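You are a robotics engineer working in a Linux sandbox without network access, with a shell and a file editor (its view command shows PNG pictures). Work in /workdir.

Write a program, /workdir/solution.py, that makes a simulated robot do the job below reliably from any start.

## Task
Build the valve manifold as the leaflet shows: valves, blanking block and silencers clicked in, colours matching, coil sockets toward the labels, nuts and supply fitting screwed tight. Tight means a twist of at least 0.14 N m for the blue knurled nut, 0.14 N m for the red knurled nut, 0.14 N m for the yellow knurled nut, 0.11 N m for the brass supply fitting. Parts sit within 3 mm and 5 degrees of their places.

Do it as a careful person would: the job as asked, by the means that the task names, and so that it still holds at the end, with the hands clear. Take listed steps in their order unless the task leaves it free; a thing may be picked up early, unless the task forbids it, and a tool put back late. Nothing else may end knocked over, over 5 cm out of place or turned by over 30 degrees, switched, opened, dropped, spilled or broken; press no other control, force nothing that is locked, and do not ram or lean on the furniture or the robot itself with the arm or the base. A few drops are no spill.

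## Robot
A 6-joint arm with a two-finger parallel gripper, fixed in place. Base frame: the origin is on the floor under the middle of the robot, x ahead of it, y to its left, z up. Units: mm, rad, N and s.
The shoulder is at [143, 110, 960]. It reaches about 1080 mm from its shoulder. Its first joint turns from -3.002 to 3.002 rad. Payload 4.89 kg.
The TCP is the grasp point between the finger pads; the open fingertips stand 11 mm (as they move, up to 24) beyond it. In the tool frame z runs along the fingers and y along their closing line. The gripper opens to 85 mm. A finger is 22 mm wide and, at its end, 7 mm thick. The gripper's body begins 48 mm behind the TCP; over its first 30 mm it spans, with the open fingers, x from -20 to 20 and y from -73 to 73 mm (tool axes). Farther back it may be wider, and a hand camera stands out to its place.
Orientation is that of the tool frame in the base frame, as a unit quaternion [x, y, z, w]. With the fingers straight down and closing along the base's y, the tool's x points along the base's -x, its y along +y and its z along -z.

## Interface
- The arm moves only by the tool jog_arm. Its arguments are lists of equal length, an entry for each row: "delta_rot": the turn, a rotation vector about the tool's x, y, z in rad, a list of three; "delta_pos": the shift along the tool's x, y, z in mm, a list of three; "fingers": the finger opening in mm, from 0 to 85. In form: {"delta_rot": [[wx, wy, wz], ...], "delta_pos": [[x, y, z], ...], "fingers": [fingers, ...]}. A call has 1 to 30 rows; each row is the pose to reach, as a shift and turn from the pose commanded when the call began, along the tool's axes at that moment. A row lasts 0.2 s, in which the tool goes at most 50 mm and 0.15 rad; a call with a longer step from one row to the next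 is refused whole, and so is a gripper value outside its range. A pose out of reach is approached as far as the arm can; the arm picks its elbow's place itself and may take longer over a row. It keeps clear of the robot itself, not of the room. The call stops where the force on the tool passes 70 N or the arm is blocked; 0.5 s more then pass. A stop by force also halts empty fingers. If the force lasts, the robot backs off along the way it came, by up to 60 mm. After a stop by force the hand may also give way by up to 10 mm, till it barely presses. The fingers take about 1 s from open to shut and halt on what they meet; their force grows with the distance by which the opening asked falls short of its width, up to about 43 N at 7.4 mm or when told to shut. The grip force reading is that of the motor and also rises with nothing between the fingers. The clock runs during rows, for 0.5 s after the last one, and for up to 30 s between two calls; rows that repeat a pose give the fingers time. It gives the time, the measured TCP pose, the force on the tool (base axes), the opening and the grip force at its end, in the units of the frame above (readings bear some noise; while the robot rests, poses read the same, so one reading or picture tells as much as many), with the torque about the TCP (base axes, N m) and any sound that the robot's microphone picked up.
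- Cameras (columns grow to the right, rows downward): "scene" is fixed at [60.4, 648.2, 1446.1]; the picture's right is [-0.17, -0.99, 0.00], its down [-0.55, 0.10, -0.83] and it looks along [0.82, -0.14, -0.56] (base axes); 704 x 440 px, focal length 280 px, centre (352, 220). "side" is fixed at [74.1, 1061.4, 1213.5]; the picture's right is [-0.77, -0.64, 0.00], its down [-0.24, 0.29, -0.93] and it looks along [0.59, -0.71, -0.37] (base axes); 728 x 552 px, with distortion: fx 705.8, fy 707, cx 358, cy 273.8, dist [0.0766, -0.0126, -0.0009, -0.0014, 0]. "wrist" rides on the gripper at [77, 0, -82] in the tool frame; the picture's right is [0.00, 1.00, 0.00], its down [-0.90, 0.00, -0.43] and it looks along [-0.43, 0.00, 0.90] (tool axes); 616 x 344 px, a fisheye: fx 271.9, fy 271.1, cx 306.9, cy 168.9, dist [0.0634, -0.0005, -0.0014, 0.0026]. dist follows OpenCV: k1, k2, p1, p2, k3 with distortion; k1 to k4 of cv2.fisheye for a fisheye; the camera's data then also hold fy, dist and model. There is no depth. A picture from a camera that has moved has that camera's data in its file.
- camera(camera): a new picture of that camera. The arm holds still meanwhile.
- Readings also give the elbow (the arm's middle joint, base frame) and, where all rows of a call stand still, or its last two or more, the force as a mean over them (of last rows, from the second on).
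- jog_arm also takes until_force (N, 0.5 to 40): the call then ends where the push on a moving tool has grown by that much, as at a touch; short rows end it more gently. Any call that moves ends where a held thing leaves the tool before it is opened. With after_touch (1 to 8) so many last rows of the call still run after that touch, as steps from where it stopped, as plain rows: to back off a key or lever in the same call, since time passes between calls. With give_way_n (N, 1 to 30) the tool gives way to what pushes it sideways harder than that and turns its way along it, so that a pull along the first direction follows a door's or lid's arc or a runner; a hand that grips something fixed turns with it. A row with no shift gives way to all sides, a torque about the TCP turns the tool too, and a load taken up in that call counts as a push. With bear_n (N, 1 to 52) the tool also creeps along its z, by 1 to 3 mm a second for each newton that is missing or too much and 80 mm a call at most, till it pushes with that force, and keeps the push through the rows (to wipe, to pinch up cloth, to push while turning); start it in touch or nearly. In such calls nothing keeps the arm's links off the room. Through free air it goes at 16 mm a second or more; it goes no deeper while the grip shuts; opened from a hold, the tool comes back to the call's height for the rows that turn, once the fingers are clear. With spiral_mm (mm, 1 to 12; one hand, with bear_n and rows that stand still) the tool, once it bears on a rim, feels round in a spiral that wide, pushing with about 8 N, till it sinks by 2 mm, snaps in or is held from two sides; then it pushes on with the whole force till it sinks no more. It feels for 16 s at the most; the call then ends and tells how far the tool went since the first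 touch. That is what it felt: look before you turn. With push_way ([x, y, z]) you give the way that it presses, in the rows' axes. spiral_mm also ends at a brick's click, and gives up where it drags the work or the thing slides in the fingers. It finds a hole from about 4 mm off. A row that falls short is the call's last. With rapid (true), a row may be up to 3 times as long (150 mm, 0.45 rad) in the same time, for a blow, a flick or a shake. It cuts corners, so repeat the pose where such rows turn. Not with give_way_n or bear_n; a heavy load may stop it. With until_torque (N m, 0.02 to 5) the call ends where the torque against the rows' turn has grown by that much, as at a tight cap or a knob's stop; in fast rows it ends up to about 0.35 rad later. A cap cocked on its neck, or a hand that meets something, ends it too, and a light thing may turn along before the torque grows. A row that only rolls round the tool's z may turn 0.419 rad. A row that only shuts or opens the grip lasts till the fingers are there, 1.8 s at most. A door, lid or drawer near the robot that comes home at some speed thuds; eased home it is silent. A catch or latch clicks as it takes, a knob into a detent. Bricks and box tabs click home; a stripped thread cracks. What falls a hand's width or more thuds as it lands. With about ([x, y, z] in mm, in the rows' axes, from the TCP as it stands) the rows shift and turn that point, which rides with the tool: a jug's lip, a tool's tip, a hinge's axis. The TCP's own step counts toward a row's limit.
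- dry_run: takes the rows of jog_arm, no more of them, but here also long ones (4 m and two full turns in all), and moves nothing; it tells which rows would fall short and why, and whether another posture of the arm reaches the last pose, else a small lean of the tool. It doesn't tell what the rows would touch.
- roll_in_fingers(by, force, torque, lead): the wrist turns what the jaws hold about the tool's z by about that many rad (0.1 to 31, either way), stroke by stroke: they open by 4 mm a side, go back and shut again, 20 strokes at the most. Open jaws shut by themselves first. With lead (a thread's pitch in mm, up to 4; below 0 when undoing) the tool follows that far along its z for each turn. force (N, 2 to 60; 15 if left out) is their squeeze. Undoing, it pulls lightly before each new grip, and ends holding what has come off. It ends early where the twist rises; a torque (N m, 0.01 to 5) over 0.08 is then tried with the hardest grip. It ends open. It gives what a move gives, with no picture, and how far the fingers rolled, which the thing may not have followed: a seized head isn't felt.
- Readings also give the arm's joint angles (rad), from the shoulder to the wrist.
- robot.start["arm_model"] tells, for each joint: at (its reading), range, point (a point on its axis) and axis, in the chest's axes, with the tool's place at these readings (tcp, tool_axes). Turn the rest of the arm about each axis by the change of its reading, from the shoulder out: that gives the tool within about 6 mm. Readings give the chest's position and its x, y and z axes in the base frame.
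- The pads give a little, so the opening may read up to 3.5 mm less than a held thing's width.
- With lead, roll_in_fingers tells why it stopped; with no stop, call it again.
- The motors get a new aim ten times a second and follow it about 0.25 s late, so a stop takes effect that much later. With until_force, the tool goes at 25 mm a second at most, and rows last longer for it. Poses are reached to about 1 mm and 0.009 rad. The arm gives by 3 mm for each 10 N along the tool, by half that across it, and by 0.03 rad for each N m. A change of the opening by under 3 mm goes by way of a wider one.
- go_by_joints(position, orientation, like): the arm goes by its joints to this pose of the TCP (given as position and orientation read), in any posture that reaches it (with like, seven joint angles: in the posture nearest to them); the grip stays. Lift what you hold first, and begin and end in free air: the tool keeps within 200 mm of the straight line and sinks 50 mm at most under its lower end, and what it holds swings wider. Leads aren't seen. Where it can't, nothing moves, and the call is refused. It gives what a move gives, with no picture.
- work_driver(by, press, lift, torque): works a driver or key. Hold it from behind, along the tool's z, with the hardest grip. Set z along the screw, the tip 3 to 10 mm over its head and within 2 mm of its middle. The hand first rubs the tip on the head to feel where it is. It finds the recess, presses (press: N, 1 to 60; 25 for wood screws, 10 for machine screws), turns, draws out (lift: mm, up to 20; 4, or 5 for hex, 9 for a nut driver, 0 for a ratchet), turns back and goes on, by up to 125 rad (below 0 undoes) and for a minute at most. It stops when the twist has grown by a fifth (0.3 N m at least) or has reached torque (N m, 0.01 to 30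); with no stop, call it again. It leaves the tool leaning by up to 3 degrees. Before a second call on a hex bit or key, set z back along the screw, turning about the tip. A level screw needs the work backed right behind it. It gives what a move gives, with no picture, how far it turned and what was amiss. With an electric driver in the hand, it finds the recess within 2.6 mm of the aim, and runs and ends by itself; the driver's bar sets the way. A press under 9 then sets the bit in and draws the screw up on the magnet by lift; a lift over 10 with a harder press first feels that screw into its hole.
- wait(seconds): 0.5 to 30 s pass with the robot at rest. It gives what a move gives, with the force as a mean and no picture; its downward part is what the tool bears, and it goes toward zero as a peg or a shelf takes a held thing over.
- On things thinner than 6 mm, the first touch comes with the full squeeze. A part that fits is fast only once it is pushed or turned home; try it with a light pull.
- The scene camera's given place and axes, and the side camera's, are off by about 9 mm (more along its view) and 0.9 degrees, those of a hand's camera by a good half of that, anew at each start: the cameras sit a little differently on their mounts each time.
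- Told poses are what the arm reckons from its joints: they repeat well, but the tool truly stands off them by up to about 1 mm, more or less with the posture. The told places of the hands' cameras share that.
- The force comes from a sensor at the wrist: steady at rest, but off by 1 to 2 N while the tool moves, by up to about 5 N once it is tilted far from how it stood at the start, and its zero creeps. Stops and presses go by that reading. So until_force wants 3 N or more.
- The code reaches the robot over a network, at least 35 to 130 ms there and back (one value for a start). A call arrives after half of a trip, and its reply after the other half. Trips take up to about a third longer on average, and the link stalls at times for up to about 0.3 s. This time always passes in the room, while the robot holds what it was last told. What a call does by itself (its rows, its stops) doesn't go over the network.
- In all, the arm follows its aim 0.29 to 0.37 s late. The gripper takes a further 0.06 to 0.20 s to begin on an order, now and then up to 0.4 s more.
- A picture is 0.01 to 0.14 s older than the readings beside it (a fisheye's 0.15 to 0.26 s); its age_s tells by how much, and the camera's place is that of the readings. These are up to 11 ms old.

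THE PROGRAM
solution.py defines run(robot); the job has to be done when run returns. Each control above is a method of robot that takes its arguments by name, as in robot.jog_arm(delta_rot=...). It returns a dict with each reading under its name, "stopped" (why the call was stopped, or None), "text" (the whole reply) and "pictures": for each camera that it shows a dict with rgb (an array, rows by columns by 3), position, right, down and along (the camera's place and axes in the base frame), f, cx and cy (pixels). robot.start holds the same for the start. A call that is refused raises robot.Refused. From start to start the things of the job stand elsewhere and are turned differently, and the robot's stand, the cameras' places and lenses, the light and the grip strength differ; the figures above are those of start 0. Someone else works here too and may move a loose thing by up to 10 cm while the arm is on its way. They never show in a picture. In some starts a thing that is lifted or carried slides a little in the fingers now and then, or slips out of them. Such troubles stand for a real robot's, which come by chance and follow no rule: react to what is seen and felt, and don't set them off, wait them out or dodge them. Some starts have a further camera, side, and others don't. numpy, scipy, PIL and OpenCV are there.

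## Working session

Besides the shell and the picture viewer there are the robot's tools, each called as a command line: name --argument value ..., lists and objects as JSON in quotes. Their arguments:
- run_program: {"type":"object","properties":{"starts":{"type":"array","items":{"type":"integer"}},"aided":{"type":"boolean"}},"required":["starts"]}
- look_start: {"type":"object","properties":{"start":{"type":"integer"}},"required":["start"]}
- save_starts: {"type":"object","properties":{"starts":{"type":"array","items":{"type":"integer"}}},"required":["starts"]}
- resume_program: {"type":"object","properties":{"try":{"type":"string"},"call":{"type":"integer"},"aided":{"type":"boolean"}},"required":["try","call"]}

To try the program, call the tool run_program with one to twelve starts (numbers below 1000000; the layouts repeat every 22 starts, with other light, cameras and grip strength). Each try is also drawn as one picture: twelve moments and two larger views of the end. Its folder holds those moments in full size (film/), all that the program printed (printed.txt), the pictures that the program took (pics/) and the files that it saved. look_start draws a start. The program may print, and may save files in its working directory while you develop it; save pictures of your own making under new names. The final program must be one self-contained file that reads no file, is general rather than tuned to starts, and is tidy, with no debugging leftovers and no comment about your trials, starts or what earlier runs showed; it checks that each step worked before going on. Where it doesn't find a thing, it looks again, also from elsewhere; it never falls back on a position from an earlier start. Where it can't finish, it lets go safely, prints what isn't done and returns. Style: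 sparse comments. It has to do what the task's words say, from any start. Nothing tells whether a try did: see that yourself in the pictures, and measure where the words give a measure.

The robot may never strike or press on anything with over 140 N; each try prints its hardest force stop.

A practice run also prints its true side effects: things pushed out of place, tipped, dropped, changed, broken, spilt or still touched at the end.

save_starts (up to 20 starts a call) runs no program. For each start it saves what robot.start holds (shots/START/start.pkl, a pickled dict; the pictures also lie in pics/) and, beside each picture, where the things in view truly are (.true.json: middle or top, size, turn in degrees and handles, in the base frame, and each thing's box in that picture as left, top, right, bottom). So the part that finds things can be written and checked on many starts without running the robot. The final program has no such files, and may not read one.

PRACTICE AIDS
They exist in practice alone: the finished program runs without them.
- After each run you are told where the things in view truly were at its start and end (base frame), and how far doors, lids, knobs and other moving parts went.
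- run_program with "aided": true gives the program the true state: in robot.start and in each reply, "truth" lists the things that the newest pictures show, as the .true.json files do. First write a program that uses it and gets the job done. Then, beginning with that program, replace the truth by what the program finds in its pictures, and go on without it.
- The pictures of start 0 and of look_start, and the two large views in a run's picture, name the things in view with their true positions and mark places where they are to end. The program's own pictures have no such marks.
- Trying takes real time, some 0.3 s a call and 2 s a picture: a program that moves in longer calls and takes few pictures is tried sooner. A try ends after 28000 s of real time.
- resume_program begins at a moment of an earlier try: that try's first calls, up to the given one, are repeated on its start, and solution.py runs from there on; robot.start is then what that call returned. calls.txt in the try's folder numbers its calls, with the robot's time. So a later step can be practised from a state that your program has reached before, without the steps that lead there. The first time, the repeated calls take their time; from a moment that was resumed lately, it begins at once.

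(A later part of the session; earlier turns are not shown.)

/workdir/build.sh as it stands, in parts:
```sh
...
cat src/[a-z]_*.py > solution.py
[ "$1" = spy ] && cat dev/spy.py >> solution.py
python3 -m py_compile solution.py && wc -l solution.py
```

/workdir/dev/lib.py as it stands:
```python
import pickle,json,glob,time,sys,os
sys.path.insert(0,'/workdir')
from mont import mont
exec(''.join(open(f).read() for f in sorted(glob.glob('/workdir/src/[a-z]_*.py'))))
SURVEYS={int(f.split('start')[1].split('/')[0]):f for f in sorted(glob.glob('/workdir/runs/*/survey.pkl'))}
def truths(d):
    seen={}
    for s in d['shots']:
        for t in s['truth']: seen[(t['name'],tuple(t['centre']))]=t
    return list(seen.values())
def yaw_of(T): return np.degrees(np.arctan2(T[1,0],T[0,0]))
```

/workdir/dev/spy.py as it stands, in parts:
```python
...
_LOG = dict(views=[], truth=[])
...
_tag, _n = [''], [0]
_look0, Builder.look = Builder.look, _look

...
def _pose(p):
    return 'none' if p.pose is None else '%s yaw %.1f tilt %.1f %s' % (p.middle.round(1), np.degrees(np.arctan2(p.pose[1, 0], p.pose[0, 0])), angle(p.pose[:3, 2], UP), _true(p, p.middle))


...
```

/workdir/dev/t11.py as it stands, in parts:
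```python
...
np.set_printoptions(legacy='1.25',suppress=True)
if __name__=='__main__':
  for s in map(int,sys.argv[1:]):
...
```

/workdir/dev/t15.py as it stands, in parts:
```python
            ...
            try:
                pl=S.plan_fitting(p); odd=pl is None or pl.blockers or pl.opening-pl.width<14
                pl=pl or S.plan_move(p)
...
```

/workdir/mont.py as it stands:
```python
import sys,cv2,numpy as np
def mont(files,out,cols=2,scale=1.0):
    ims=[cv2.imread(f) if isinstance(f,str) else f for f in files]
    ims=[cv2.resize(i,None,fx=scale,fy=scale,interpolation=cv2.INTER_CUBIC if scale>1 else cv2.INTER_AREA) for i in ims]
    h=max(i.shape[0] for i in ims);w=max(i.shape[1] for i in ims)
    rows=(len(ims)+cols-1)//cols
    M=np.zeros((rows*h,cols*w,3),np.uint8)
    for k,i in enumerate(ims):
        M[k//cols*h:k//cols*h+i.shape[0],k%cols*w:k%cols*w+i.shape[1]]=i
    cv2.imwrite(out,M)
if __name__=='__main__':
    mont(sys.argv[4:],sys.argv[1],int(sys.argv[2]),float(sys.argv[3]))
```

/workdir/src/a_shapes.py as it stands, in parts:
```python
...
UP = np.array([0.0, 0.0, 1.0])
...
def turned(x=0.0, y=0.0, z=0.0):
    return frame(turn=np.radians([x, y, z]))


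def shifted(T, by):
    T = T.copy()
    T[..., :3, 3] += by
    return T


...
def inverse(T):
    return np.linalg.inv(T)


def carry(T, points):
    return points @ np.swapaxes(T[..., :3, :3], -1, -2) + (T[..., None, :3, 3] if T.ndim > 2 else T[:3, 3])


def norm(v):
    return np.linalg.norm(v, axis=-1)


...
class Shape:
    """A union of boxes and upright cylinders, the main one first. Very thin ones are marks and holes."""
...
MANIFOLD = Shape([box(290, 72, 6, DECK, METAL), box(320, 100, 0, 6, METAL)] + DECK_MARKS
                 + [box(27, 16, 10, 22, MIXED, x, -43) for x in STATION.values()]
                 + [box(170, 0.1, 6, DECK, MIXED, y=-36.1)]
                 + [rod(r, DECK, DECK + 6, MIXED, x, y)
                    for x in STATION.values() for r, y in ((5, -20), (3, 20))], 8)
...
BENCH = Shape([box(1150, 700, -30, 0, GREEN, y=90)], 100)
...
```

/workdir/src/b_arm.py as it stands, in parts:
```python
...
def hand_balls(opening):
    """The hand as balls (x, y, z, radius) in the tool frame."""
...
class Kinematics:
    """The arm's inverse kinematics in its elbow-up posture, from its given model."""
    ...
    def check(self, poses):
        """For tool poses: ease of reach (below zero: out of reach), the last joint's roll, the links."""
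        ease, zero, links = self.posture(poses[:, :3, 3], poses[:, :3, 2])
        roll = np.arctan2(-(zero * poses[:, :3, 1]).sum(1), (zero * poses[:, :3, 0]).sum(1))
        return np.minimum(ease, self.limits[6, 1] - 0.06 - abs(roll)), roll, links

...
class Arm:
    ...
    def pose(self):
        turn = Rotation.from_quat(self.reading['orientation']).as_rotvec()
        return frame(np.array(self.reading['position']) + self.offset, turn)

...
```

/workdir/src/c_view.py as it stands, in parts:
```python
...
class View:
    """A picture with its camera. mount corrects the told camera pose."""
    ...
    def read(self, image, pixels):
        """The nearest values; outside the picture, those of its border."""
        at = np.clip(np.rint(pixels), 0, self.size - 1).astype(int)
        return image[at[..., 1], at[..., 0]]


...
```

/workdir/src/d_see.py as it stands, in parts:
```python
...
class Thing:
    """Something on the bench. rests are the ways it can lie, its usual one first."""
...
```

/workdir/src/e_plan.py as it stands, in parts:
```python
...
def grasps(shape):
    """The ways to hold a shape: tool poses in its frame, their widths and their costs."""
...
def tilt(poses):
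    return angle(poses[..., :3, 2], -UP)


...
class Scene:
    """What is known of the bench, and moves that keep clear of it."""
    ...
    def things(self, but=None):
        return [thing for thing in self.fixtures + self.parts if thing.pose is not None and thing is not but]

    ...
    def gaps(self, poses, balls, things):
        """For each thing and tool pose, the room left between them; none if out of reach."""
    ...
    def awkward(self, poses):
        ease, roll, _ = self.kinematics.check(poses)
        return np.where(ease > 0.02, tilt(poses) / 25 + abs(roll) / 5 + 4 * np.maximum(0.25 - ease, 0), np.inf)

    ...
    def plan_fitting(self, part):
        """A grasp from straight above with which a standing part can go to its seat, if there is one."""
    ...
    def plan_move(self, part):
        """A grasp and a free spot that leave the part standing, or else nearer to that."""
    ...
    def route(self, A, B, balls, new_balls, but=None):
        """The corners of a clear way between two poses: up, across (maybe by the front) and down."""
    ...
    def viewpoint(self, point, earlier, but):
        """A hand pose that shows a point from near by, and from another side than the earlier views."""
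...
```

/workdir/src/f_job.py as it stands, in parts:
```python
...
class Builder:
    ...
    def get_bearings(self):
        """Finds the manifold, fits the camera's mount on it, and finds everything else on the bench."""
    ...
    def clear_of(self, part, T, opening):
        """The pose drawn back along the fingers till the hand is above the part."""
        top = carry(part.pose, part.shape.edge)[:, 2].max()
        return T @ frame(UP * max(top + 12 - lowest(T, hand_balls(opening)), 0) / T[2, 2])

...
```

View /workdir/start0/pics/000_side.png

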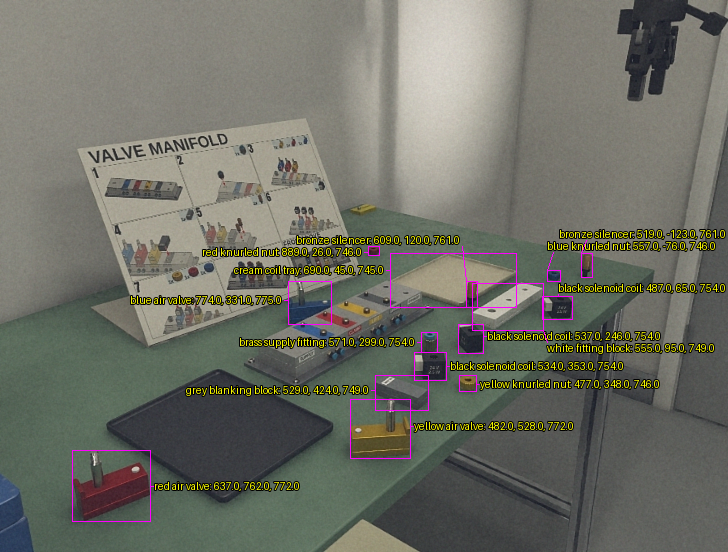

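```bash
cd /workdir && cat > dev/t16.py <<'EOF'
exec(open('dev/lib.py').read())
np.set_printoptions(legacy='1.25',suppress=True,precision=1,linewidth=200)
d=pickle.load(open(SURVEYS[1],'rb')); mount,M,Mt=pickle.load(open('dev/cal.pkl','rb'))[1]
S=Scene(Kinematics(d['start'])); S.bench=M
S.fixtures=[Thing('bench', BENCH, pose=M), Thing('manifold', MANIFOLD, pose=M)]
for p in S.parts:
    poses,widths,costs=grasps(p.shape)
    sq=(tilt(poses)<1)&((norm(poses[:,:2,3])<0.1)|(not p.shape.round))
    seat=M@p.seat; th=S.things(p)
    print(p.name,len(poses),sq.sum(),[t.name for t in th])
    if p.name in('red valve','blanking block','front silencer','coil for the red valve','red nut','supply fitting'):
      idx=[i for i in np.flatnonzero(sq) if (poses[i,0,0]<-0.9 or poses[i,1,0]>0.999)]
      for i in sorted(idx,key=lambda i:costs[i])[:14]:
        w=widths[i]
        print('  ',poses[i,:3,3],poses[i,:3,1].round(),w,'%.2f'%costs[i],[S.gaps(seat@poses[i:i+1],hand_balls(w+e),th)[1:-1,0].min().round(1) for e in (0,6,10)])
    p.pose=seat;p.done=True
EOF
python3 dev/t16.py | cut -c1-150
```

```text
supply fitting 7536 96 ['bench', 'manifold']
   [-0.   0.  32.9] [0. 1. 0.] 22.0 1.87 [1.0, 1.3, 1.5]
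   [-0.  -0.  32.9] [-0.  1.  0.] 22.0 1.87 [1.0, 1.3, 1.5]
   [ 0.   0.  32.9] [ 1. -0.  0.] 22.0 1.87 [1.0, 1.3, 1.5]
   [-0.   0.  32.9] [0. 1. 0.] 22.0 1.87 [1.0, 1.3, 1.5]
   [-0.   0.  34.9] [0. 1. 0.] 22.0 1.88 [3.0, 3.3, 3.5]
   [-0.  -0.  34.9] [-0.  1.  0.] 22.0 1.88 [3.0, 3.3, 3.5]
   [ 0.   0.  34.9] [ 1. -0.  0.] 22.0 1.88 [3.0, 3.3, 3.5]
   [-0.   0.  34.9] [0. 1. 0.] 22.0 1.88 [3.0, 3.3, 3.5]
   [-0.   0.  36.9] [0. 1. 0.] 22.0 2.21 [5.0, 5.3, 5.5]
   [-0.  -0.  36.9] [-0.  1.  0.] 22.0 2.21 [5.0, 5.3, 5.5]
   [ 0.   0.  36.9] [ 1. -0.  0.] 22.0 2.21 [5.0, 5.3, 5.5]
   [-0.   0.  36.9] [0. 1. 0.] 22.0 2.21 [5.0, 5.3, 5.5]
   [-0.   0.  38.9] [0. 1. 0.] 22.0 2.42 [7.0, 7.3, 7.5]
   [-0.  -0.  38.9] [-0.  1.  0.] 22.0 2.42 [7.0, 7.3, 7.5]
blue valve 4654 154 ['bench', 'manifold', 'supply fitting']
red valve 4654 154 ['bench', 'manifold', 'supply fitting', 'blue valve']
   [-0.  -0.  31.8] [ 1. -0.  0.] 24.0 0.76 [-5.4, -6.7, -7.3]
   [-0.  -6.  31.8] [ 1. -0.  0.] 24.0 0.78 [-0.3, -1.1, -1.7]
   [-0.  -0.  29.8] [ 1. -0.  0.] 24.0 0.86 [-5.4, -6.7, -7.3]
   [ 0.   6.  29.8] [ 1. -0.  0.] 24.0 0.88 [-8.5, -10.9, -12.4]
   [-0.  -6.  29.8] [ 1. -0.  0.] 24.0 0.88 [-0.3, -1.1, -1.9]
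   [-0.  -0.  33.8] [ 1. -0.  0.] 24.0 0.94 [-5.4, -6.7, -7.2]
   [-0.  -6.  33.8] [ 1. -0.  0.] 24.0 0.96 [-0.3, -1.1, -1.4]
   [ 0.   6.  33.8] [ 1. -0.  0.] 24.0 0.96 [-8.5, -10.3, -10.0]
   [ 0.   6.  31.8] [ 1. -0.  0.] 24.0 1.06 [-8.5, -10.9, -12.0]
   [ 0.  12.  31.8] [ 1. -0.  0.] 24.0 1.08 [-6.8, -8.4, -9.2]
   [ -0.  -12.   31.8] [ 1. -0.  0.] 24.0 1.08 [5.3, 4.5, 3.9]
   [ 0.  12.  29.8] [ 1. -0.  0.] 24.0 1.18 [-6.8, -8.4, -9.2]
   [ -0.  -12.   29.8] [ 1. -0.  0.] 24.0 1.18 [5.3, 4.4, 3.8]
   [-0.  -0.  35.8] [ 1. -0.  0.] 24.0 1.22 [-4.9, -5.9, -6.2]
yellow valve 4654 154 ['bench', 'manifold', 'supply fitting', 'blue valve', 'red valve']
blanking block 5170 134 ['bench', 'manifold', 'supply fitting', 'blue valve', 'red valve', 'yellow valve']
   [-0.  -0.  25.8] [ 1. -0.  0.] 24.0 0.90 [-6.9, -7.0, -7.3]
   [ 0.   6.  25.8] [ 1. -0.  0.] 24.0 0.92 [-9.2, -10.9, -12.4]
   [-0.  -0.  27.8] [ 1. -0.  0.] 24.0 1.05 [-5.7, -6.7, -7.3]
   [-0.  -6.  25.8] [ 1. -0.  0.] 24.0 1.20 [-1.3, -1.4, -1.9]
   [ 0.  12.  25.8] [ 1. -0.  0.] 24.0 1.22 [-8.5, -8.5, -9.2]
   [ -0.  -12.   25.8] [ 1. -0.  0.] 24.0 1.22 [2.0, 2.3, 2.6]
   [ -0.  -12.   27.8] [ 1. -0.  0.] 24.0 1.25 [4.0, 4.3, 3.8]
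   [-0.  -0.  29.8] [ 1. -0.  0.] 24.0 1.27 [-5.4, -6.7, -7.3]
   [-0.  -6.  27.8] [ 1. -0.  0.] 24.0 1.35 [-0.7, -1.1, -1.9]
   [ 0.   6.  27.8] [ 1. -0.  0.] 24.0 1.35 [-8.5, -10.9, -12.4]
   [ 0.  12.  27.8] [ 1. -0.  0.] 24.0 1.37 [-6.8, -8.4, -9.2]
   [-0.  0. 20.] [0. 1. 0.] 64.0 1.42 [2.0, 3.7, 5.1]
   [-0.  -0.  31.8] [ 1. -0.  0.] 24.0 1.50 [-5.4, -6.7, -7.3]
   [-0.  0. 22.] [0. 1. 0.] 64.0 1.57 [4.0, 5.7, 7.0]
rear silencer 9024 120 ['bench', 'manifold', 'supply fitting', 'blue valve', 'red valve', 'yellow valve', 'blanking block']
front silencer 9024 120 ['bench', 'manifold', 'supply fitting', 'blue valve', 'red valve', 'yellow valve', 'blanking block', 'rear silencer']
   [-0.   0.  48.5] [0. 1. 0.] 15.0 1.47 [11.0, 8.0, 6.0]
   [-0.  -0.  48.5] [-0.  1.  0.] 15.0 1.47 [9.9, 6.9, 5.0]
   [ 0.   0.  48.5] [ 1. -0.  0.] 15.0 1.47 [12.5, 12.6, 11.9]
   [-0.   0.  48.5] [0. 1. 0.] 15.0 1.47 [9.9, 6.9, 5.0]
   [-0.   0.  46.5] [0. 1. 0.] 15.0 1.57 [10.5, 8.0, 6.0]
   [-0.  -0.  46.5] [-0.  1.  0.] 15.0 1.57 [9.9, 6.9, 5.0]
   [ 0.   0.  46.5] [ 1. -0.  0.] 15.0 1.57 [10.5, 10.6, 10.7]
   [-0.   0.  46.5] [0. 1. 0.] 15.0 1.57 [9.9, 6.9, 5.0]
   [-0.   0.  50.5] [0. 1. 0.] 15.0 1.69 [11.0, 8.0, 6.0]
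   [-0.  -0.  50.5] [-0.  1.  0.] 15.0 1.69 [9.9, 6.9, 5.0]
   [ 0.   0.  50.5] [ 1. -0.  0.] 15.0 1.69 [14.5, 14.4, 12.5]
   [-0.   0.  50.5] [0. 1. 0.] 15.0 1.69 [9.9, 6.9, 5.0]
   [-0.   0.  52.5] [0. 1. 0.] 15.0 1.97 [11.0, 8.0, 6.0]
   [-0.  -0.  52.5] [-0.  1.  0.] 15.0 1.97 [9.9, 6.9, 5.0]
coil for the blue valve 5764 162 ['bench', 'manifold', 'supply fitting', 'blue valve', 'red valve', 'yellow valve', 'blanking block', 'rear silencer',
coil for the red valve 5764 162 ['bench', 'manifold', 'supply fitting', 'blue valve', 'red valve', 'yellow valve', 'blanking block', 'rear silencer', 
   [-0.  -0.  32.8] [ 1. -0.  0.] 24.0 0.48 [5.4, 6.1, 5.0]
   [-0.  -0.  30.8] [ 1. -0.  0.] 24.0 0.58 [4.6, 4.2, 4.0]
   [-0.  -0.  34.8] [ 1. -0.  0.] 24.0 0.58 [6.7, 7.0, 5.0]
   [ 0.   6.  32.8] [ 1. -0.  0.] 24.0 0.78 [3.0, 4.5, 5.0]
   [-0.  -6.  32.8] [ 1. -0.  0.] 24.0 0.78 [6.3, 5.7, 5.0]
   [-0.  -5.  31.6] [0. 1. 0.] 40.0 0.80 [3.0, 3.8, 4.5]
   [-0.  -0.  36.8] [ 1. -0.  0.] 24.0 0.87 [7.2, 7.0, 5.0]
   [ 0.   6.  30.8] [ 1. -0.  0.] 24.0 0.88 [1.0, 3.3, 3.7]
   [ 0.   6.  34.8] [ 1. -0.  0.] 24.0 0.88 [5.0, 6.1, 5.0]
   [-0.  -6.  30.8] [ 1. -0.  0.] 24.0 0.88 [4.4, 3.7, 3.7]
   [-0.  -6.  34.8] [ 1. -0.  0.] 24.0 0.88 [7.3, 7.0, 5.0]
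   [-0.  -5.  29.6] [0. 1. 0.] 40.0 0.90 [1.0, 1.8, 2.5]
   [-0.  -5.  33.6] [0. 1. 0.] 40.0 0.90 [5.0, 5.8, 6.5]
   [ 6.  -5.  31.6] [0. 1. 0.] 40.0 1.10 [3.0, 3.8, 4.5]
coil for the yellow valve 5764 162 ['bench', 'manifold', 'supply fitting', 'blue valve', 'red valve', 'yellow valve', 'blanking block', 'rear silencer
blue nut 6792 72 ['bench', 'manifold', 'supply fitting', 'blue valve', 'red valve', 'yellow valve', 'blanking block', 'rear silencer', 'front silencer
red nut 6792 72 ['bench', 'manifold', 'supply fitting', 'blue valve', 'red valve', 'yellow valve', 'blanking block', 'rear silencer', 'front silencer'
   [-0.   0.  22.9] [0. 1. 0.] 22.0 2.04 [-1.0, -0.7, 1.0]
   [-0.  -0.  22.9] [-0.  1.  0.] 22.0 2.04 [-1.0, -0.7, -0.5]
   [ 0.   0.  22.9] [ 1. -0.  0.] 22.0 2.04 [-1.0, 2.0, 4.0]
   [-0.   0.  22.9] [0. 1. 0.] 22.0 2.04 [-1.0, -0.7, -0.5]
   [-0.   0.  24.9] [0. 1. 0.] 22.0 2.11 [1.0, 1.3, 1.8]
   [-0.  -0.  24.9] [-0.  1.  0.] 22.0 2.11 [1.0, 1.3, 1.5]
   [ 0.   0.  24.9] [ 1. -0.  0.] 22.0 2.11 [1.0, 2.4, 4.3]
   [-0.   0.  24.9] [0. 1. 0.] 22.0 2.11 [1.0, 1.3, 1.5]
   [-0.   0.  26.9] [0. 1. 0.] 22.0 2.37 [3.0, 3.3, 3.7]
   [-0.  -0.  26.9] [-0.  1.  0.] 22.0 2.37 [3.0, 3.3, 3.5]
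   [ 0.   0.  26.9] [ 1. -0.  0.] 22.0 2.37 [3.0, 3.8, 5.3]
   [-0.   0.  26.9] [0. 1. 0.] 22.0 2.37 [3.0, 3.3, 3.5]
yellow nut 6792 72 ['bench', 'manifold', 'supply fitting', 'blue valve', 'red valve', 'yellow valve', 'blanking block', 'rear silencer', 'front silenc
```

```bash
cd /workdir && time python3 dev/t15.py 1 | cut -c1-190
```

```text
== 1
missing [] cpu 25.0
supply fitting [536.8 438.5 754.5] yaw 0.0 tilt 0.0 TRUE-est [ 1.2 -0.5 -0.5] yaw -127.0 tilt 0
   fit ('tilt 0', array([-0., -0., 37.]), 22.0, 36.0, array([744., 459., 768.]), 'tilt 0', []) cpu 0.5
blue valve [546.5 517.9 772. ] yaw 137.0 tilt 0.0 TRUE-est [1.5 0.1 0. ] yaw 137.0 tilt 0
   fit ('tilt 0', array([-0., -0., 32.]), 24.0, 38.0, array([744., 407., 776.]), 'tilt 0', []) cpu 0.7
red valve [642.4 294.8 772. ] yaw -79.7 tilt 0.0 TRUE-est [0.6 0.2 0. ] yaw -79.0 tilt 0
   fit ('tilt 0', array([ -0., -12.,  32.]), 24.0, 38.0, array([744., 359., 776.]), 'tilt 0', []) cpu 0.7
yellow valve [635.1 466.1 772. ] yaw -47.9 tilt 0.0 TRUE-est [ 0.9 -0.1  0. ] yaw -48.0 tilt 0
   fit ('tilt 0', array([ -0., -12.,  32.]), 24.0, 38.0, array([744., 311., 776.]), 'tilt 0', []) cpu 0.7
blanking block [718.2 687.9 753. ] yaw -106.3 tilt 0.0 TRUE-est [0.8 0.1 0. ] yaw -106.0 tilt 0
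   fit None cpu 0.4
   move ('tilt 15', array([ 4.,  0., 25.]), 64.0, 78.0, array([604., 440., 740.]), 'tilt 15', []) cpu 0.3
rear silencer [882.9  50.5 761. ] yaw 0.0 tilt 0.0 TRUE-est [1.1 0.5 0. ] yaw -169.0 tilt 0
   fit ('tilt 0', array([-0.,  0., 48.]), 15.0, 29.0, array([764., 213., 764.]), 'tilt 0', []) cpu 0.4
front silencer [529.8 182.6 761. ] yaw 0.0 tilt 0.0 TRUE-est [ 1.2 -0.6  0. ] yaw -30.0 tilt 0
   fit ('tilt 0', array([-0.,  0., 48.]), 15.0, 29.0, array([724., 213., 764.]), 'tilt 0', []) cpu 0.2
coil for the blue valve [529.8 -42.  754. ] yaw -146.0 tilt 0.0 TRUE-est [ 1.2  0.  -0. ] yaw -147.0 tilt 0
   fit ('tilt 0', array([-0., -0., 35.]), 24.0, 38.0, array([756., 407., 802.]), 'tilt 0', []) cpu 0.6
coil for the red valve [ 881.8 -107.6  754. ] yaw 116.8 tilt 0.0 TRUE-est [ 1.2 -0.4 -0. ] yaw 117.0 tilt 0
   fit ('tilt 0', array([-0., -0., 35.]), 24.0, 38.0, array([756., 359., 802.]), 'tilt 0', []) cpu 0.1
coil for the yellow valve [ 565.5 -108.3  754. ] yaw -160.3 tilt 0.0 TRUE-est [ 1.5  0.3 -0. ] yaw -159.0 tilt 0
   fit ('tilt 0', array([-0., -0., 35.]), 24.0, 38.0, array([756., 311., 802.]), 'tilt 0', []) cpu 0.1
blue nut [837.3 409.5 746. ] yaw 0.0 tilt 0.0 TRUE-est [ 0.7 -0.5 -0. ] yaw -133.0 tilt 0
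   fit ('tilt 0', array([-0., -0., 27.]), 22.0, 36.0, array([756., 407., 830.]), 'tilt 0', []) cpu 0.6
red nut [835.  311.2 746. ] yaw 0.0 tilt 0.0 TRUE-est [ 1.  -0.2 -0. ] yaw -45.0 tilt 0
   fit ('tilt 0', array([-0., -0., 27.]), 22.0, 36.0, array([756., 359., 830.]), 'tilt 0', []) cpu 0.6
yellow nut [572.  225.2 746. ] yaw 0.0 tilt 0.0 TRUE-est [ 1.  -0.2 -0. ] yaw 112.0 tilt 0
   fit ('tilt 0', array([-0., -0., 27.]), 22.0, 36.0, array([756., 311., 830.]), 'tilt 0', []) cpu 0.6
real	0m25.884s
user	0m32.213s
sys	0m0.473s
```

```bash
cd /workdir && export OMP_NUM_THREADS=1 OPENBLAS_NUM_THREADS=1 && sed -i 's/odd=pl is None or pl.blockers or pl.opening-pl.width<14/odd=pl is None or pl.blockers or pl.opening-pl.width<14 or max(abs(float(x)) for x in _pose(p).split("TRUE-est [")[-1].split("]")[0].split())>2.6/' dev/t15.py && (python3 dev/t15.py 0 2 3 4 6 10 11 > /tmp/a.txt 2>&1 & python3 dev/t15.py 13 15 16 18 19 20 > /tmp/b.txt 2>&1; wait); cat /tmp/a.txt /tmp/b.txt | sed 's/array//g' | cut -c1-170
```

```text
== 0
missing [] cpu 19.8
blue valve [774.9 331.8 774.9] yaw -49.6 tilt 5.2 TRUE-est [-0.9 -0.8  0.1] yaw -49.0 tilt 6
   fit None cpu 0.0
   move ('tilt 5', ([-0., -0., 32.]), 24.0, 38.0, ([855., -80., 740.]), 'tilt 0', []) cpu 0.7
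red valve [637.1 763.3 772. ] yaw -14.8 tilt 0.0 TRUE-est [-0.1 -1.3  0. ] yaw -15.0 tilt 0
   fit None cpu 0.6
   move ('tilt 15', ([-0., -5., 33.]), 24.0, 38.0, ([855., -80., 740.]), 'tilt 15', []) cpu 0.1
Traceback (most recent call last):
  File "/workdir/dev/t15.py", line 6, in <module>
    d=pickle.load(open(SURVEYS[s],'rb')); r=R(); r.start=d['start']; _LOG['truth']=truths(d)
                       ~~~~~~~^^^
KeyError: 2
== 13
missing ['white block'] cpu 21.2
blanking block [787.3 323.3 749. ] yaw -22.5 tilt 0.0 TRUE-est [ 0.7 -1.3  0. ] yaw -23.0 tilt 0
   fit ('tilt 0', ([ -0., -12.,  35.]), 24.0, 33.0, ([695., 164., 776.]), 'tilt 0', []) cpu 0.6
coil for the blue valve [759.4 219.2 756.6] yaw -118.0 tilt 17.0 TRUE-est [ 0.6 -1.2  0.4] yaw -118.0 tilt 17
   fit None cpu 0.0
   move ('tilt 17', ([-0., -0., 35.]), 24.0, 38.0, ([560., 221., 740.]), 'tilt 0', []) cpu 0.5
coil for the yellow valve [881.7 -44.6 754. ] yaw -114.0 tilt 0.0 TRUE-est [ 0.3 -1.4 -0. ] yaw -114.0 tilt 0
   fit None cpu 0.3
   move ('tilt 0', ([ 6., -5., 32.]), 40.0, 54.0, ([555., 156., 740.]), 'tilt 0', []) cpu 0.1
== 15
missing [] cpu 16.2
rear silencer [767.9 318.3 748. ] yaw 81.7 tilt 90.0 TRUE-est [-0.9 -1.3  0. ] yaw -105.0 tilt 91
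   fit None cpu 0.0
   move ('tilt 0', ([ 0., 21., 29.]), 15.0, 29.0, ([538., 420., 748.]), 'tilt 0', []) cpu 0.2
== 16
missing [] cpu 19.8
red valve [912.8 229.9 775.5] yaw -28.1 tilt 7.3 TRUE-est [ 1.2  0.1 -0.5] yaw -28.0 tilt 9
   fit None cpu 0.0
   move ('tilt 9', ([ 8.,  0., 31.]), 64.0, 78.0, ([ 704., -229.,  740.]), 'tilt 15', []) cpu 1.0
coil for the blue valve [ 990.8 -199.3  754. ] yaw 116.3 tilt 0.0 TRUE-est [ 1.2  0.3 -0. ] yaw 116.0 tilt 0
   fit None cpu 0.0
   move ('tilt 15', ([ 0.,  5., 32.]), 24.0, 38.0, ([699., 111., 740.]), 'tilt 15', []) cpu 0.1
== 18
missing [] cpu 21.8
supply fitting [ 729.8 -213.3  751. ] yaw 73.8 tilt 90.0 TRUE-est [ 0.2 -0.7  0. ] yaw 70.0 tilt 90
   fit None cpu 0.0
   move ('tilt 0', ([ 0., 21., 16.]), 22.0, 36.0, ([702.,  47., 751.]), 'tilt 0', []) cpu 0.2
red valve [1056.3  -77.6  772. ] yaw -119.2 tilt 0.0 TRUE-est [-0.3 -1.4  0. ] yaw -119.0 tilt 0
   fit None cpu 0.6
FAILED no way to take hold of the red valve
== 19
missing [] cpu 18.8
red valve [1021.7   -9.3  772. ] yaw -94.0 tilt 0.0 TRUE-est [-1.7  1.3  0. ] yaw -94.0 tilt 0
   fit None cpu 0.6
   move ('tilt 15', ([-0., -5., 33.]), 24.0, 38.0, ([ 683., -103.,  740.]), 'tilt 15', []) cpu 0.1
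red nut [ 770.9 -292.3  750.5] yaw 46.8 tilt 56.9 TRUE-est [-0.9  1.3 -0.5] yaw 160.0 tilt 47
   fit None cpu 0.0
   move ('tilt 12', ([ 0., 19., 17.]), 22.0, 36.0, ([ 649., -132.,  751.]), 'tilt 45', []) cpu 1.8
== 20
missing ['supply fitting'] cpu 17.9
```

```bash
cd /workdir && export OMP_NUM_THREADS=1 OPENBLAS_NUM_THREADS=1 && cat > dev/t15.py <<'EOF'
# offline: get_bearings on recorded survey (cached in /tmp unless -f), then plans for all parts incl. restaging
exec(open('dev/lib.py').read())
exec(open('dev/spy.py').read().replace("Builder.look = Builder.look, _look","Builder.look = Builder.look, Builder.look"))
import io,contextlib
class R: pass
def setup(s,fresh=False):
    d=pickle.load(open(SURVEYS[s],'rb')); r=R(); r.start=d['start']; _LOG['truth']=truths(d)
    B=Builder(r); B.survey=lambda stops:[View(x['pic'],hand=x['hand']) for x in d['shots']]
    S=B.scene; f=f'/tmp/scene{s}.pkl'
    if fresh or not os.path.exists(f):
        B.get_bearings()
        pickle.dump((B.mount,S.bench,[(t.name,t.shape.solids and [(r,c,h,p) for r,c,h,p in t.shape.solids],t.pose) for t in S.fixtures],[p.pose for p in S.parts]),open(f,'wb'))
    else:
        B.mount,S.bench,fx,ps=pickle.load(open(f,'rb'))
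        S.fixtures=[Thing(n,Shape(so,50),pose=T) for n,so,T in fx]
        for p,T in zip(S.parts,ps): p.pose=T
    return B,S,d
def step(B,S,p,depth=0):
    pl=S.plan_fitting(p) if not depth else None
    fit=pl is not None
    pl=pl or S.plan_move(p)
    if pl.blockers:
        step(B,S,pl.blockers[0],depth+1); return False
    A=S.viewpoint(p.middle,[],p); H=B.clear_of(p,p.pose@pl.grasp,pl.opening)
    S.route(A,H,hand_balls(85),hand_balls(pl.opening))
    S.route(p.pose@pl.grasp,shifted(pl.target@pl.grasp,UP*(p.entry+14 if fit else 14)),hand_balls(pl.width),hand_balls(pl.width),p)
    p.pose=pl.target
    return fit
if __name__=='__main__':
  for s in [int(a) for a in sys.argv[1:] if a.isdigit()]:
    print('==',s); B,S,d=setup(s,'-f' in sys.argv)
    for p in S.parts:
        if p.pose is None: print('MISSING',p.name); continue
        o=io.StringIO(); odd=False
        with contextlib.redirect_stdout(o):
            txt=_pose(p); print(p.name,txt)
            if 'TRUE' in txt and max(abs(float(x)) for x in txt.split("TRUE-est [")[-1].split("]")[0].split())>2.6: odd=True
            try:
                for n in range(5):
                    if step(B,S,p): break
                    odd=True
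            except Failed as e: print('FAILED',e); odd=True
        if odd or '-v' in sys.argv: print(''.join(l+'\n' for l in o.getvalue().replace('array','').splitlines() if 'fit None' not in l and not (l.startswith('   fit') and '[])' in l and '-v' not in sys.argv)),end='')
        p.pose=S.bench@p.seat; p.done=True
EOF
(python3 dev/t15.py 0 3 4 6 10 11 > /tmp/a.txt 2>&1 & python3 dev/t15.py 13 15 16 18 19 20 1 > /tmp/b.txt 2>&1; wait); cat /tmp/a.txt /tmp/b.txt | cut -c1-150; ls runs/014_start2
```

```text
== 0
missing [] cpu 19.7
blue valve [774.9 331.8 774.9] yaw -49.6 tilt 5.2 TRUE-est [-0.9 -0.8  0.1] yaw -49.0 tilt 6
   move ('tilt 5', ([-0., -0., 32.]), 24.0, 38.0, ([855., -80., 740.]), 'tilt 0', []) cpu 0.7
red valve [637.1 763.3 772. ] yaw -14.8 tilt 0.0 TRUE-est [-0.1 -1.3  0. ] yaw -15.0 tilt 0
   move ('tilt 15', ([-0., -5., 33.]), 24.0, 38.0, ([855., -80., 740.]), 'tilt 15', []) cpu 0.1
== 3
missing [] cpu 20.6
yellow valve [770.5 259.5 775.5] yaw -132.3 tilt 5.7 TRUE-est [ 0.5  0.5 -0.5] yaw -132.0 tilt 6
   move ('tilt 6', ([-0., -0., 32.]), 24.0, 38.0, ([555., 370., 740.]), 'tilt 0', []) cpu 0.7
== 4
missing [] cpu 18.9
front silencer [1001.7  -65.5  761. ] yaw 0.0 tilt 0.0 TRUE-est [1.3 0.5 0. ] yaw 62.0 tilt 0
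   move ('tilt 15', ([-5.,  1., 48.]), 15.0, 29.0, ([684., 340., 740.]), 'tilt 15', []) cpu 0.1
coil for the blue valve [961.8 243.5 754. ] yaw -20.2 tilt 0.0 TRUE-est [ 1.2  0.5 -0. ] yaw -20.0 tilt 0
   move ('tilt 15', ([-0., -5., 32.]), 24.0, 38.0, ([688., 342., 740.]), 'tilt 15', []) cpu 0.1
== 6
missing [] cpu 20.5
blue valve [875.9 546.8 772. ] yaw -165.8 tilt 0.0 TRUE-est [0.1 0.2 0. ] yaw -166.0 tilt 0
   move ('tilt 15', ([13.,  0., 37.]), 64.0, 78.0, ([656., 310., 740.]), 'tilt 15', []) cpu 0.2
red valve [811.5 725.9 772. ] yaw -90.3 tilt 0.0 TRUE-est [-0.5  1.1  0. ] yaw -90.0 tilt 0
FAILED no way to take hold of the red valve
yellow valve [878.9 462.9 772. ] yaw 151.2 tilt 0.0 TRUE-est [-0.9  0.1  0. ] yaw 151.0 tilt 0
   move ('tilt 15', ([ 0.,  6., 35.]), 24.0, 38.0, ([656., 310., 740.]), 'tilt 15', []) cpu 0.1
coil for the blue valve [734.2 143.9 757.7] yaw 98.6 tilt 12.8 TRUE-est [-1.2  0.1  0.3] yaw 99.0 tilt 11
   move ('tilt 13', ([-0., -0., 33.]), 24.0, 38.0, ([651., 290., 740.]), 'tilt 0', []) cpu 0.1
coil for the red valve [805.2 112.9 756.1] yaw -3.3 tilt 21.0 TRUE-est [-1.2  0.1  0.9] yaw -3.0 tilt 20
   move ('tilt 21', ([-0., -0., 33.]), 24.0, 38.0, ([651., 290., 740.]), 'tilt 0', []) cpu 0.1
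== 10
missing [] cpu 20.3
blue valve [680.3 419.1 752. ] yaw 157.8 tilt 90.0 TRUE-est [-36.3  14.9   0. ] yaw 157.0 tilt 90
   move ('tilt 0', ([13.,  0., 13.]), 64.0, 78.0, ([558., -64., 752.]), 'tilt 0', []) cpu 1.0
   move ('tilt 45', ([14.,  0., 27.]), 64.0, 78.0, ([586., -80., 740.]), 'tilt 45', []) cpu 0.1
yellow valve [668.7 774.2 772. ] yaw -34.9 tilt 0.0 TRUE-est [-0.7  0.8 -0. ] yaw -35.0 tilt 0
   move ('tilt 15', ([ -0., -12.,  33.]), 24.0, 38.0, ([606., 460., 740.]), 'tilt 15', []) cpu 0.1
== 11
missing [] cpu 19.3
red valve [ 599.  -592.9  752. ] yaw -62.0 tilt 90.0 TRUE-est [-0.  -1.1 -0. ] yaw -59.0 tilt 90
   move ('tilt 0', ([-13.,   0.,  13.]), 64.0, 78.0, ([ 294., -529.,  752.]), 'tilt 0', []) cpu 0.7
   move ('tilt 45', ([-14.,   0.,  27.]), 64.0, 78.0, ([ 294., -561.,  740.]), 'tilt 45', []) cpu 0.1
coil for the red valve [ 152.3 -923.9  754.1] yaw -127.9 tilt 0.0 TRUE-est [-0.3 -1.1 -0.1] yaw -128.0 tilt 0
   move ('tilt 15', ([-0., -5., 32.]), 24.0, 38.0, ([ 294., -566.,  740.]), 'tilt 15', []) cpu 0.1
coil for the yellow valve [ 191.1 -980.4  754.1] yaw -75.2 tilt 0.0 TRUE-est [-0.1 -0.6 -0.1] yaw -76.0 tilt 0
   move ('tilt 30', ([-10.,  -5.,  31.]), 40.0, 54.0, ([ 299., -561.,  740.]), 'tilt 30', []) cpu 0.1
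red nut [ 319.  -668.   751.2] yaw -134.8 tilt 4.6 TRUE-est [-0.  -1.   0.8] yaw -83.0 tilt 0
   move ('tilt 5', ([-0., -6., 27.]), 22.0, 36.0, ([ 294., -561.,  740.]), 'tilt 0', []) cpu 0.8
yellow nut [ 371.1 -873.7  746.1] yaw 0.0 tilt 0.0 TRUE-est [-0.1 -1.3 -0.1] yaw 23.0 tilt 0
   move ('tilt 15', ([ 0., -0., 28.]), 22.0, 36.0, ([ 294., -561.,  740.]), 'tilt 15', []) cpu 0.6
== 13
missing ['white block'] cpu 21.2
coil for the blue valve [759.4 219.2 756.6] yaw -118.0 tilt 17.0 TRUE-est [ 0.6 -1.2  0.4] yaw -118.0 tilt 17
   move ('tilt 17', ([-0., -0., 35.]), 24.0, 38.0, ([560., 221., 740.]), 'tilt 0', []) cpu 0.6
coil for the yellow valve [881.7 -44.6 754. ] yaw -114.0 tilt 0.0 TRUE-est [ 0.3 -1.4 -0. ] yaw -114.0 tilt 0
   move ('tilt 0', ([ 6., -5., 32.]), 40.0, 54.0, ([555., 156., 740.]), 'tilt 0', []) cpu 0.1
== 15
missing [] cpu 17.5
rear silencer [767.9 318.3 748. ] yaw 81.7 tilt 90.0 TRUE-est [-0.9 -1.3  0. ] yaw -105.0 tilt 91
   move ('tilt 0', ([ 0., 21., 29.]), 15.0, 29.0, ([538., 420., 748.]), 'tilt 0', []) cpu 0.1
   move ('tilt 0', ([ 0., 21., 29.]), 15.0, 29.0, ([538., 420., 748.]), 'tilt 0', []) cpu 0.9
   move ('tilt 0', ([ 0., 21., 29.]), 15.0, 29.0, ([538., 420., 748.]), 'tilt 0', []) cpu 0.9
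   move ('tilt 0', ([ 0., 21., 29.]), 15.0, 29.0, ([538., 420., 748.]), 'tilt 0', []) cpu 0.9
   move ('tilt 0', ([ 0., 21., 29.]), 15.0, 29.0, ([538., 420., 748.]), 'tilt 0', []) cpu 0.9
== 16
missing [] cpu 20.3
red valve [912.8 229.9 775.5] yaw -28.1 tilt 7.3 TRUE-est [ 1.2  0.1 -0.5] yaw -28.0 tilt 9
   move ('tilt 9', ([ 8.,  0., 31.]), 64.0, 78.0, ([ 704., -229.,  740.]), 'tilt 15', []) cpu 1.0
coil for the blue valve [ 990.8 -199.3  754. ] yaw 116.3 tilt 0.0 TRUE-est [ 1.2  0.3 -0. ] yaw 116.0 tilt 0
   move ('tilt 15', ([ 0.,  5., 32.]), 24.0, 38.0, ([699., 111., 740.]), 'tilt 15', []) cpu 0.1
   move ('tilt 0', ([-0., -0., 33.]), 24.0, 38.0, ([699., 111., 740.]), 'tilt 0', []) cpu 0.1
   move ('tilt 0', ([-0., -0., 33.]), 24.0, 38.0, ([699., 111., 740.]), 'tilt 0', []) cpu 0.1
   move ('tilt 0', ([-0., -0., 33.]), 24.0, 38.0, ([699., 111., 740.]), 'tilt 0', []) cpu 0.1
   move ('tilt 0', ([-0., -0., 33.]), 24.0, 38.0, ([699., 111., 740.]), 'tilt 0', []) cpu 0.1
== 18
missing [] cpu 22.1
supply fitting [ 729.8 -213.3  751. ] yaw 73.8 tilt 90.0 TRUE-est [ 0.2 -0.7  0. ] yaw 70.0 tilt 90
   move ('tilt 0', ([ 0., 21., 16.]), 22.0, 36.0, ([702.,  47., 751.]), 'tilt 0', []) cpu 0.2
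   move ('tilt 45', ([ 0., 16., 32.]), 22.0, 36.0, ([731.,  61., 740.]), 'tilt 45', []) cpu 0.2
red valve [1056.3  -77.6  772. ] yaw -119.2 tilt 0.0 TRUE-est [-0.3 -1.4  0. ] yaw -119.0 tilt 0
FAILED no way to take hold of the red valve
== 19
missing [] cpu 19.0
red valve [1021.7   -9.3  772. ] yaw -94.0 tilt 0.0 TRUE-est [-1.7  1.3  0. ] yaw -94.0 tilt 0
   move ('tilt 15', ([-0., -5., 33.]), 24.0, 38.0, ([ 683., -103.,  740.]), 'tilt 15', []) cpu 0.1
red nut [ 770.9 -292.3  750.5] yaw 46.8 tilt 56.9 TRUE-est [-0.9  1.3 -0.5] yaw 160.0 tilt 47
   move ('tilt 12', ([ 0., 19., 17.]), 22.0, 36.0, ([ 649., -132.,  751.]), 'tilt 45', []) cpu 1.8
   move ('tilt 0', ([ 0., 19.,  6.]), 12.0, 26.0, ([ 652., -137.,  751.]), 'tilt 0', []) cpu 0.1
   move ('tilt 0', ([ 0., 19.,  6.]), 12.0, 26.0, ([ 652., -137.,  751.]), 'tilt 0', []) cpu 0.1
   move ('tilt 0', ([ 0., 19.,  6.]), 12.0, 26.0, ([ 652., -137.,  751.]), 'tilt 0', []) cpu 0.1
   move ('tilt 0', ([ 0., 19.,  6.]), 12.0, 26.0, ([ 652., -137.,  751.]), 'tilt 0', []) cpu 0.1
== 20
missing ['supply fitting'] cpu 17.2
MISSING supply fitting
== 1
missing [] cpu 16.4
blanking block [718.2 687.9 753. ] yaw -106.3 tilt 0.0 TRUE-est [0.8 0.1 0. ] yaw -106.0 tilt 0
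   move ('tilt 15', ([ 4.,  0., 25.]), 64.0, 78.0, ([604., 440., 740.]), 'tilt 15', []) cpu 0.2
film
film.png
pics
printed.txt
solution.py
```

```bash
cd /workdir
export OMP_NUM_THREADS=1 OPENBLAS_NUM_THREADS=1; cat > dev/t17.py <<'EOF'
__name__='x'
exec(open('dev/t15.py').read())
np.set_printoptions(linewidth=200,precision=1)
for s,name in ((6,'red valve'),(18,'red valve')):
    B,S,d=setup(s); p=[q for q in S.parts if q.name==name][0]
    print(s,'base',S.kinematics.base,'bench',S.bench[:3,3],yaw_of(S.bench),'local',carry(inverse(S.bench),p.middle),'dist',norm((p.middle-S.kinematics.base)[:2]))
    for f in S.fixtures: print('  ',f.name,f.pose is not None and (carry(inverse(S.bench),f.pose[:3,3]),round(yaw_of(inverse(S.bench)@f.pose))))
    poses,widths,costs=grasps(p.shape); tools=p.pose@poses
    aw=S.awkward(tools); ok=np.isfinite(aw)&(tilt(tools)<62)
    print('reachable',ok.sum(),np.unique(tilt(tools[ok]).round()))
    th=S.things(p)
    for w in np.unique(widths[ok]):
        i=np.flatnonzero(ok&(widths==w))
        g=S.gaps(tools[i],hand_balls(w+6),th)
        for j in np.argsort(-g.min(0))[:4]: print(w,poses[i[j],:3,3],round(tilt(tools[i[j]])),[(t.name,x.round(1)) for t,x in zip(th+[Thing('room',None)],g[:,j]) if x<8])
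B,S,d=setup(16)
print(S.kinematics.base,S.bench[:3,3],yaw_of(S.bench))
for p in S.parts:
    seat=S.bench@p.seat
    poses,widths,costs=grasps(p.shape); sq=(tilt(poses)<1)&(widths<30)
    e=S.kinematics.check(seat@poses[sq])[0]
    print(p.name,norm((seat[:3,3]-S.kinematics.base)[:2]).round(),'ease %.2f'%e.max())
EOF
python3 dev/t17.py
```

```text
6 base [ 60.1  -0.1 960. ] bench [795.6 285.1 740. ] -89.99613379854114 local [-440.8   15.9   32. ] dist 1044.8464412484752
   bench (array([0., 0., 0.]), 0)
   manifold (array([0., 0., 0.]), 0)
   cream tray (array([294.1, -10.7,   0. ]), -179)
   black tray (array([-280. ,  -45.6,    0. ]), -180)
   white block (array([-47.7, 215.3,   0. ]), 170)
   leaflet (array([  0.1, 187.4,   0. ]), -10)
   its prop (array([  0.1, 187.4,   0. ]), -10)
reachable 0 []
18 base [ 60.   -0.1 960.1] bench [ 727.7 -111.8  740. ] -134.92541228116485 local [-256.3  208.5   32. ] dist 999.3155283704709
   bench (array([0., 0., 0.]), 0)
   manifold (array([0., 0., 0.]), 0)
   cream tray (array([274.5,   2. ,   0. ]), -174)
   black tray (array([-279.8,  -42.6,    0. ]), -180)
   white block (array([ 240.4, -140. ,    0. ]), -180)
   leaflet (array([ 22.5, 152.7,   0. ]), 8)
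   its prop (array([ 22.5, 152.7,   0. ]), 8)
reachable 234 [30. 45. 60.]
24.0 [ -0.  -26.7  31.2] 45 [('bench', 6.9), ('leaflet', -11.7), ('its prop', -1.1)]
24.0 [ -0.  -26.7  31.2] 45 [('bench', 6.9), ('black tray', 7.8), ('leaflet', -11.7), ('its prop', -1.1)]
24.0 [ -0.  -36.6  21.3] 45 [('bench', -3.0), ('black tray', -0.2), ('leaflet', -11.8), ('its prop', 3.4)]
24.0 [ -0.  -36.6  21.3] 45 [('bench', -3.0), ('leaflet', -11.8), ('its prop', 3.4)]
[ 59.9   0.  960.1] [844.2 185.5 740. ] -90.05034592862143
supply fitting 843.0 ease 0.55
blue valve 826.0 ease 0.55
red valve 812.0 ease 0.55
yellow valve 801.0 ease 0.55
blanking block 792.0 ease 0.55
rear silencer 807.0 ease 0.55
front silencer 767.0 ease 0.55
coil for the blue valve 837.0 ease 0.55
coil for the red valve 823.0 ease 0.55
coil for the yellow valve 812.0 ease 0.55
blue nut 837.0 ease 0.55
red nut 823.0 ease 0.55
yellow nut 812.0 ease 0.55
```

```bash
cd /workdir && export OMP_NUM_THREADS=1 OPENBLAS_NUM_THREADS=1; cat > dev/t17.py <<'EOF'
__name__='x'
exec(open('dev/t15.py').read())
np.set_printoptions(linewidth=200,precision=2)
B,S,d=setup(6); K=S.kinematics
print(K.upper,K.fore,K.aside,K.link,K.tool,K.limits)
for t in (0,15,30,45,55,60,70,80):
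    r=np.arange(600,1200,2.)
    P=np.array([shifted(turned(y=180-t),[60+x,0,772]) for x in r])
    e=K.check(P)[0]
    print(t,P[0,:3,2],[r[e>m].max() if (e>m).any() else None for m in (0.02,-0.1,-0.24)])
print(d['start']['arm_model'])
EOF
python3 dev/t17.py; python3 - <<'EOF'
import pickle,glob,json,numpy as np
for s in range(22):
    try: d=pickle.load(open(f'/workdir/shots/{s}/start.pkl','rb'))
    except Exception as e: print(s,e); continue
    seen={}
    for f in glob.glob(f'/workdir/shots/{s}/pics/*.true.json'):
        for t in json.load(open(f))['things']: seen[(t['name'],tuple(t['centre']))]=t
    far=[(round(np.hypot(t['centre'][0]-60,t['centre'][1])),t['name'][:14]) for t in seen.values() if not any(k in t['name'] for k in('tray','leaflet','white'))]
    print(s,len(far),sorted(far)[::-1][:3])
EOF
```

```text
424.989973259316 392.0218764488052 134.02928000000003 99.98454734150162 242.08021516546285 [[-2.97  2.97]
 [-1.66  1.95]
 [ 0.    0.  ]
 [ 0.03  2.86]
 [-1.15  4.76]
 [-2.97  2.97]
 [-3.05  3.05]]
0 [ 0.  0. -1.] [916.0, 922.0, 924.0]
15 [ 0.26  0.   -0.97] [978.0, 982.0, 984.0]
30 [ 0.5   0.   -0.87] [1026.0, 1032.0, 1034.0]
45 [ 0.71  0.   -0.71] [1056.0, 1062.0, 1064.0]
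55 [ 0.82  0.   -0.57] [1064.0, 1070.0, 1072.0]
60 [ 0.87  0.   -0.5 ] [1064.0, 1070.0, 1072.0]
70 [ 0.94  0.   -0.34] [None, 1062.0, 1064.0]
80 [ 0.98  0.   -0.17] [None, None, 746.0]
{'at': [0.62675, 0.12078, 0.0, 1.79978, 1.91934, 1.57132, 0.6264], 'range': [[-2.96706, 2.96706], [-1.65806, 1.95477], [0.0, 0.0], [0.03491, 2.86234], [-1.15192, 4.76475], [-2.96706, 2.96706], [-3.05433, 3.05433]], 'point': [[60.0, 0.0, 0.0], [-20.9, 111.8, 0.0], [-20.9, 111.8, 0.0], [97.3, 35.7, 421.9], [395.6, 251.7, 287.6], [321.1, 354.6, 287.6], [402.0, 413.1, 187.5]], 'axis': [[0.0, 0.0, 1.0], [-0.5866, 0.8099, 0.0], [0.0, 0.0, 0.0], [-0.5866, 0.8099, 0.0], [0.5866, -0.8099, 0.0], [-0.8099, -0.5866, 0.0012], [-0.0007, -0.0011, -1.0]], 'slides': [False, False, False, False, False, False, False], 'tcp': [401.9, 413.0, 45.4], 'tool_axes': [[-1.0, -0.0004, 0.0007], [-0.0004, 1.0, -0.0011], [-0.0007, -0.0011, -1.0]]}
0 13 [(956, 'red air valve'), (829, 'red knurled nu'), (787, 'blue air valve')]
1 14 [(953, 'grey blanking '), (914, 'yellow screw c'), (879, 'blue knurled n')]
2 13 [(859, 'grey blanking '), (843, 'blue knurled n'), (842, 'black solenoid')]
3 13 [(808, 'grey blanking '), (798, 'red air valve'), (757, 'yellow air val')]
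4 13 [(945, 'bronze silence'), (935, 'black solenoid'), (902, 'bronze silence')]
5 13 [(850, 'red air valve'), (754, 'bronze silence'), (723, 'yellow knurled')]
6 13 [(1045, 'red air valve'), (982, 'blue air valve'), (940, 'yellow air val')]
7 13 [(1027, 'red air valve'), (876, 'blue air valve'), (860, 'grey blanking ')]
8 13 [(816, 'blue air valve'), (790, 'yellow air val'), (759, 'blue knurled n')]
9 13 [(855, 'red air valve'), (809, 'yellow air val'), (808, 'black solenoid')]
10 13 [(985, 'yellow air val'), (899, 'black solenoid'), (761, 'grey blanking ')]
11 13 [(990, 'black solenoid'), (930, 'black solenoid'), (929, 'yellow knurled')]
12 13 [(948, 'grey blanking '), (941, 'red air valve'), (735, 'yellow air val')]
13 13 [(836, 'blue knurled n'), (823, 'black solenoid'), (796, 'grey blanking ')]
14 13 [(951, 'red air valve'), (894, 'red knurled nu'), (850, 'black solenoid')]
15 13 [(794, 'black solenoid'), (775, 'bronze silence'), (774, 'red air valve')]
16 13 [(953, 'black solenoid'), (884, 'red air valve'), (867, 'blue knurled n')]
17 13 [(809, 'bronze silence'), (777, 'grey blanking '), (713, 'brass supply f')]
18 13 [(999, 'red air valve'), (771, 'blue knurled n'), (756, 'grey blanking ')]
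19 14 [(960, 'red air valve'), (819, 'yellow screw c'), (817, 'grey blanking ')]
20 13 [(844, 'yellow air val'), (780, 'black solenoid'), (747, 'red air valve')]
21 13 [(981, 'blue air valve'), (764, 'yellow knurled'), (702, 'bronze silence')]
```

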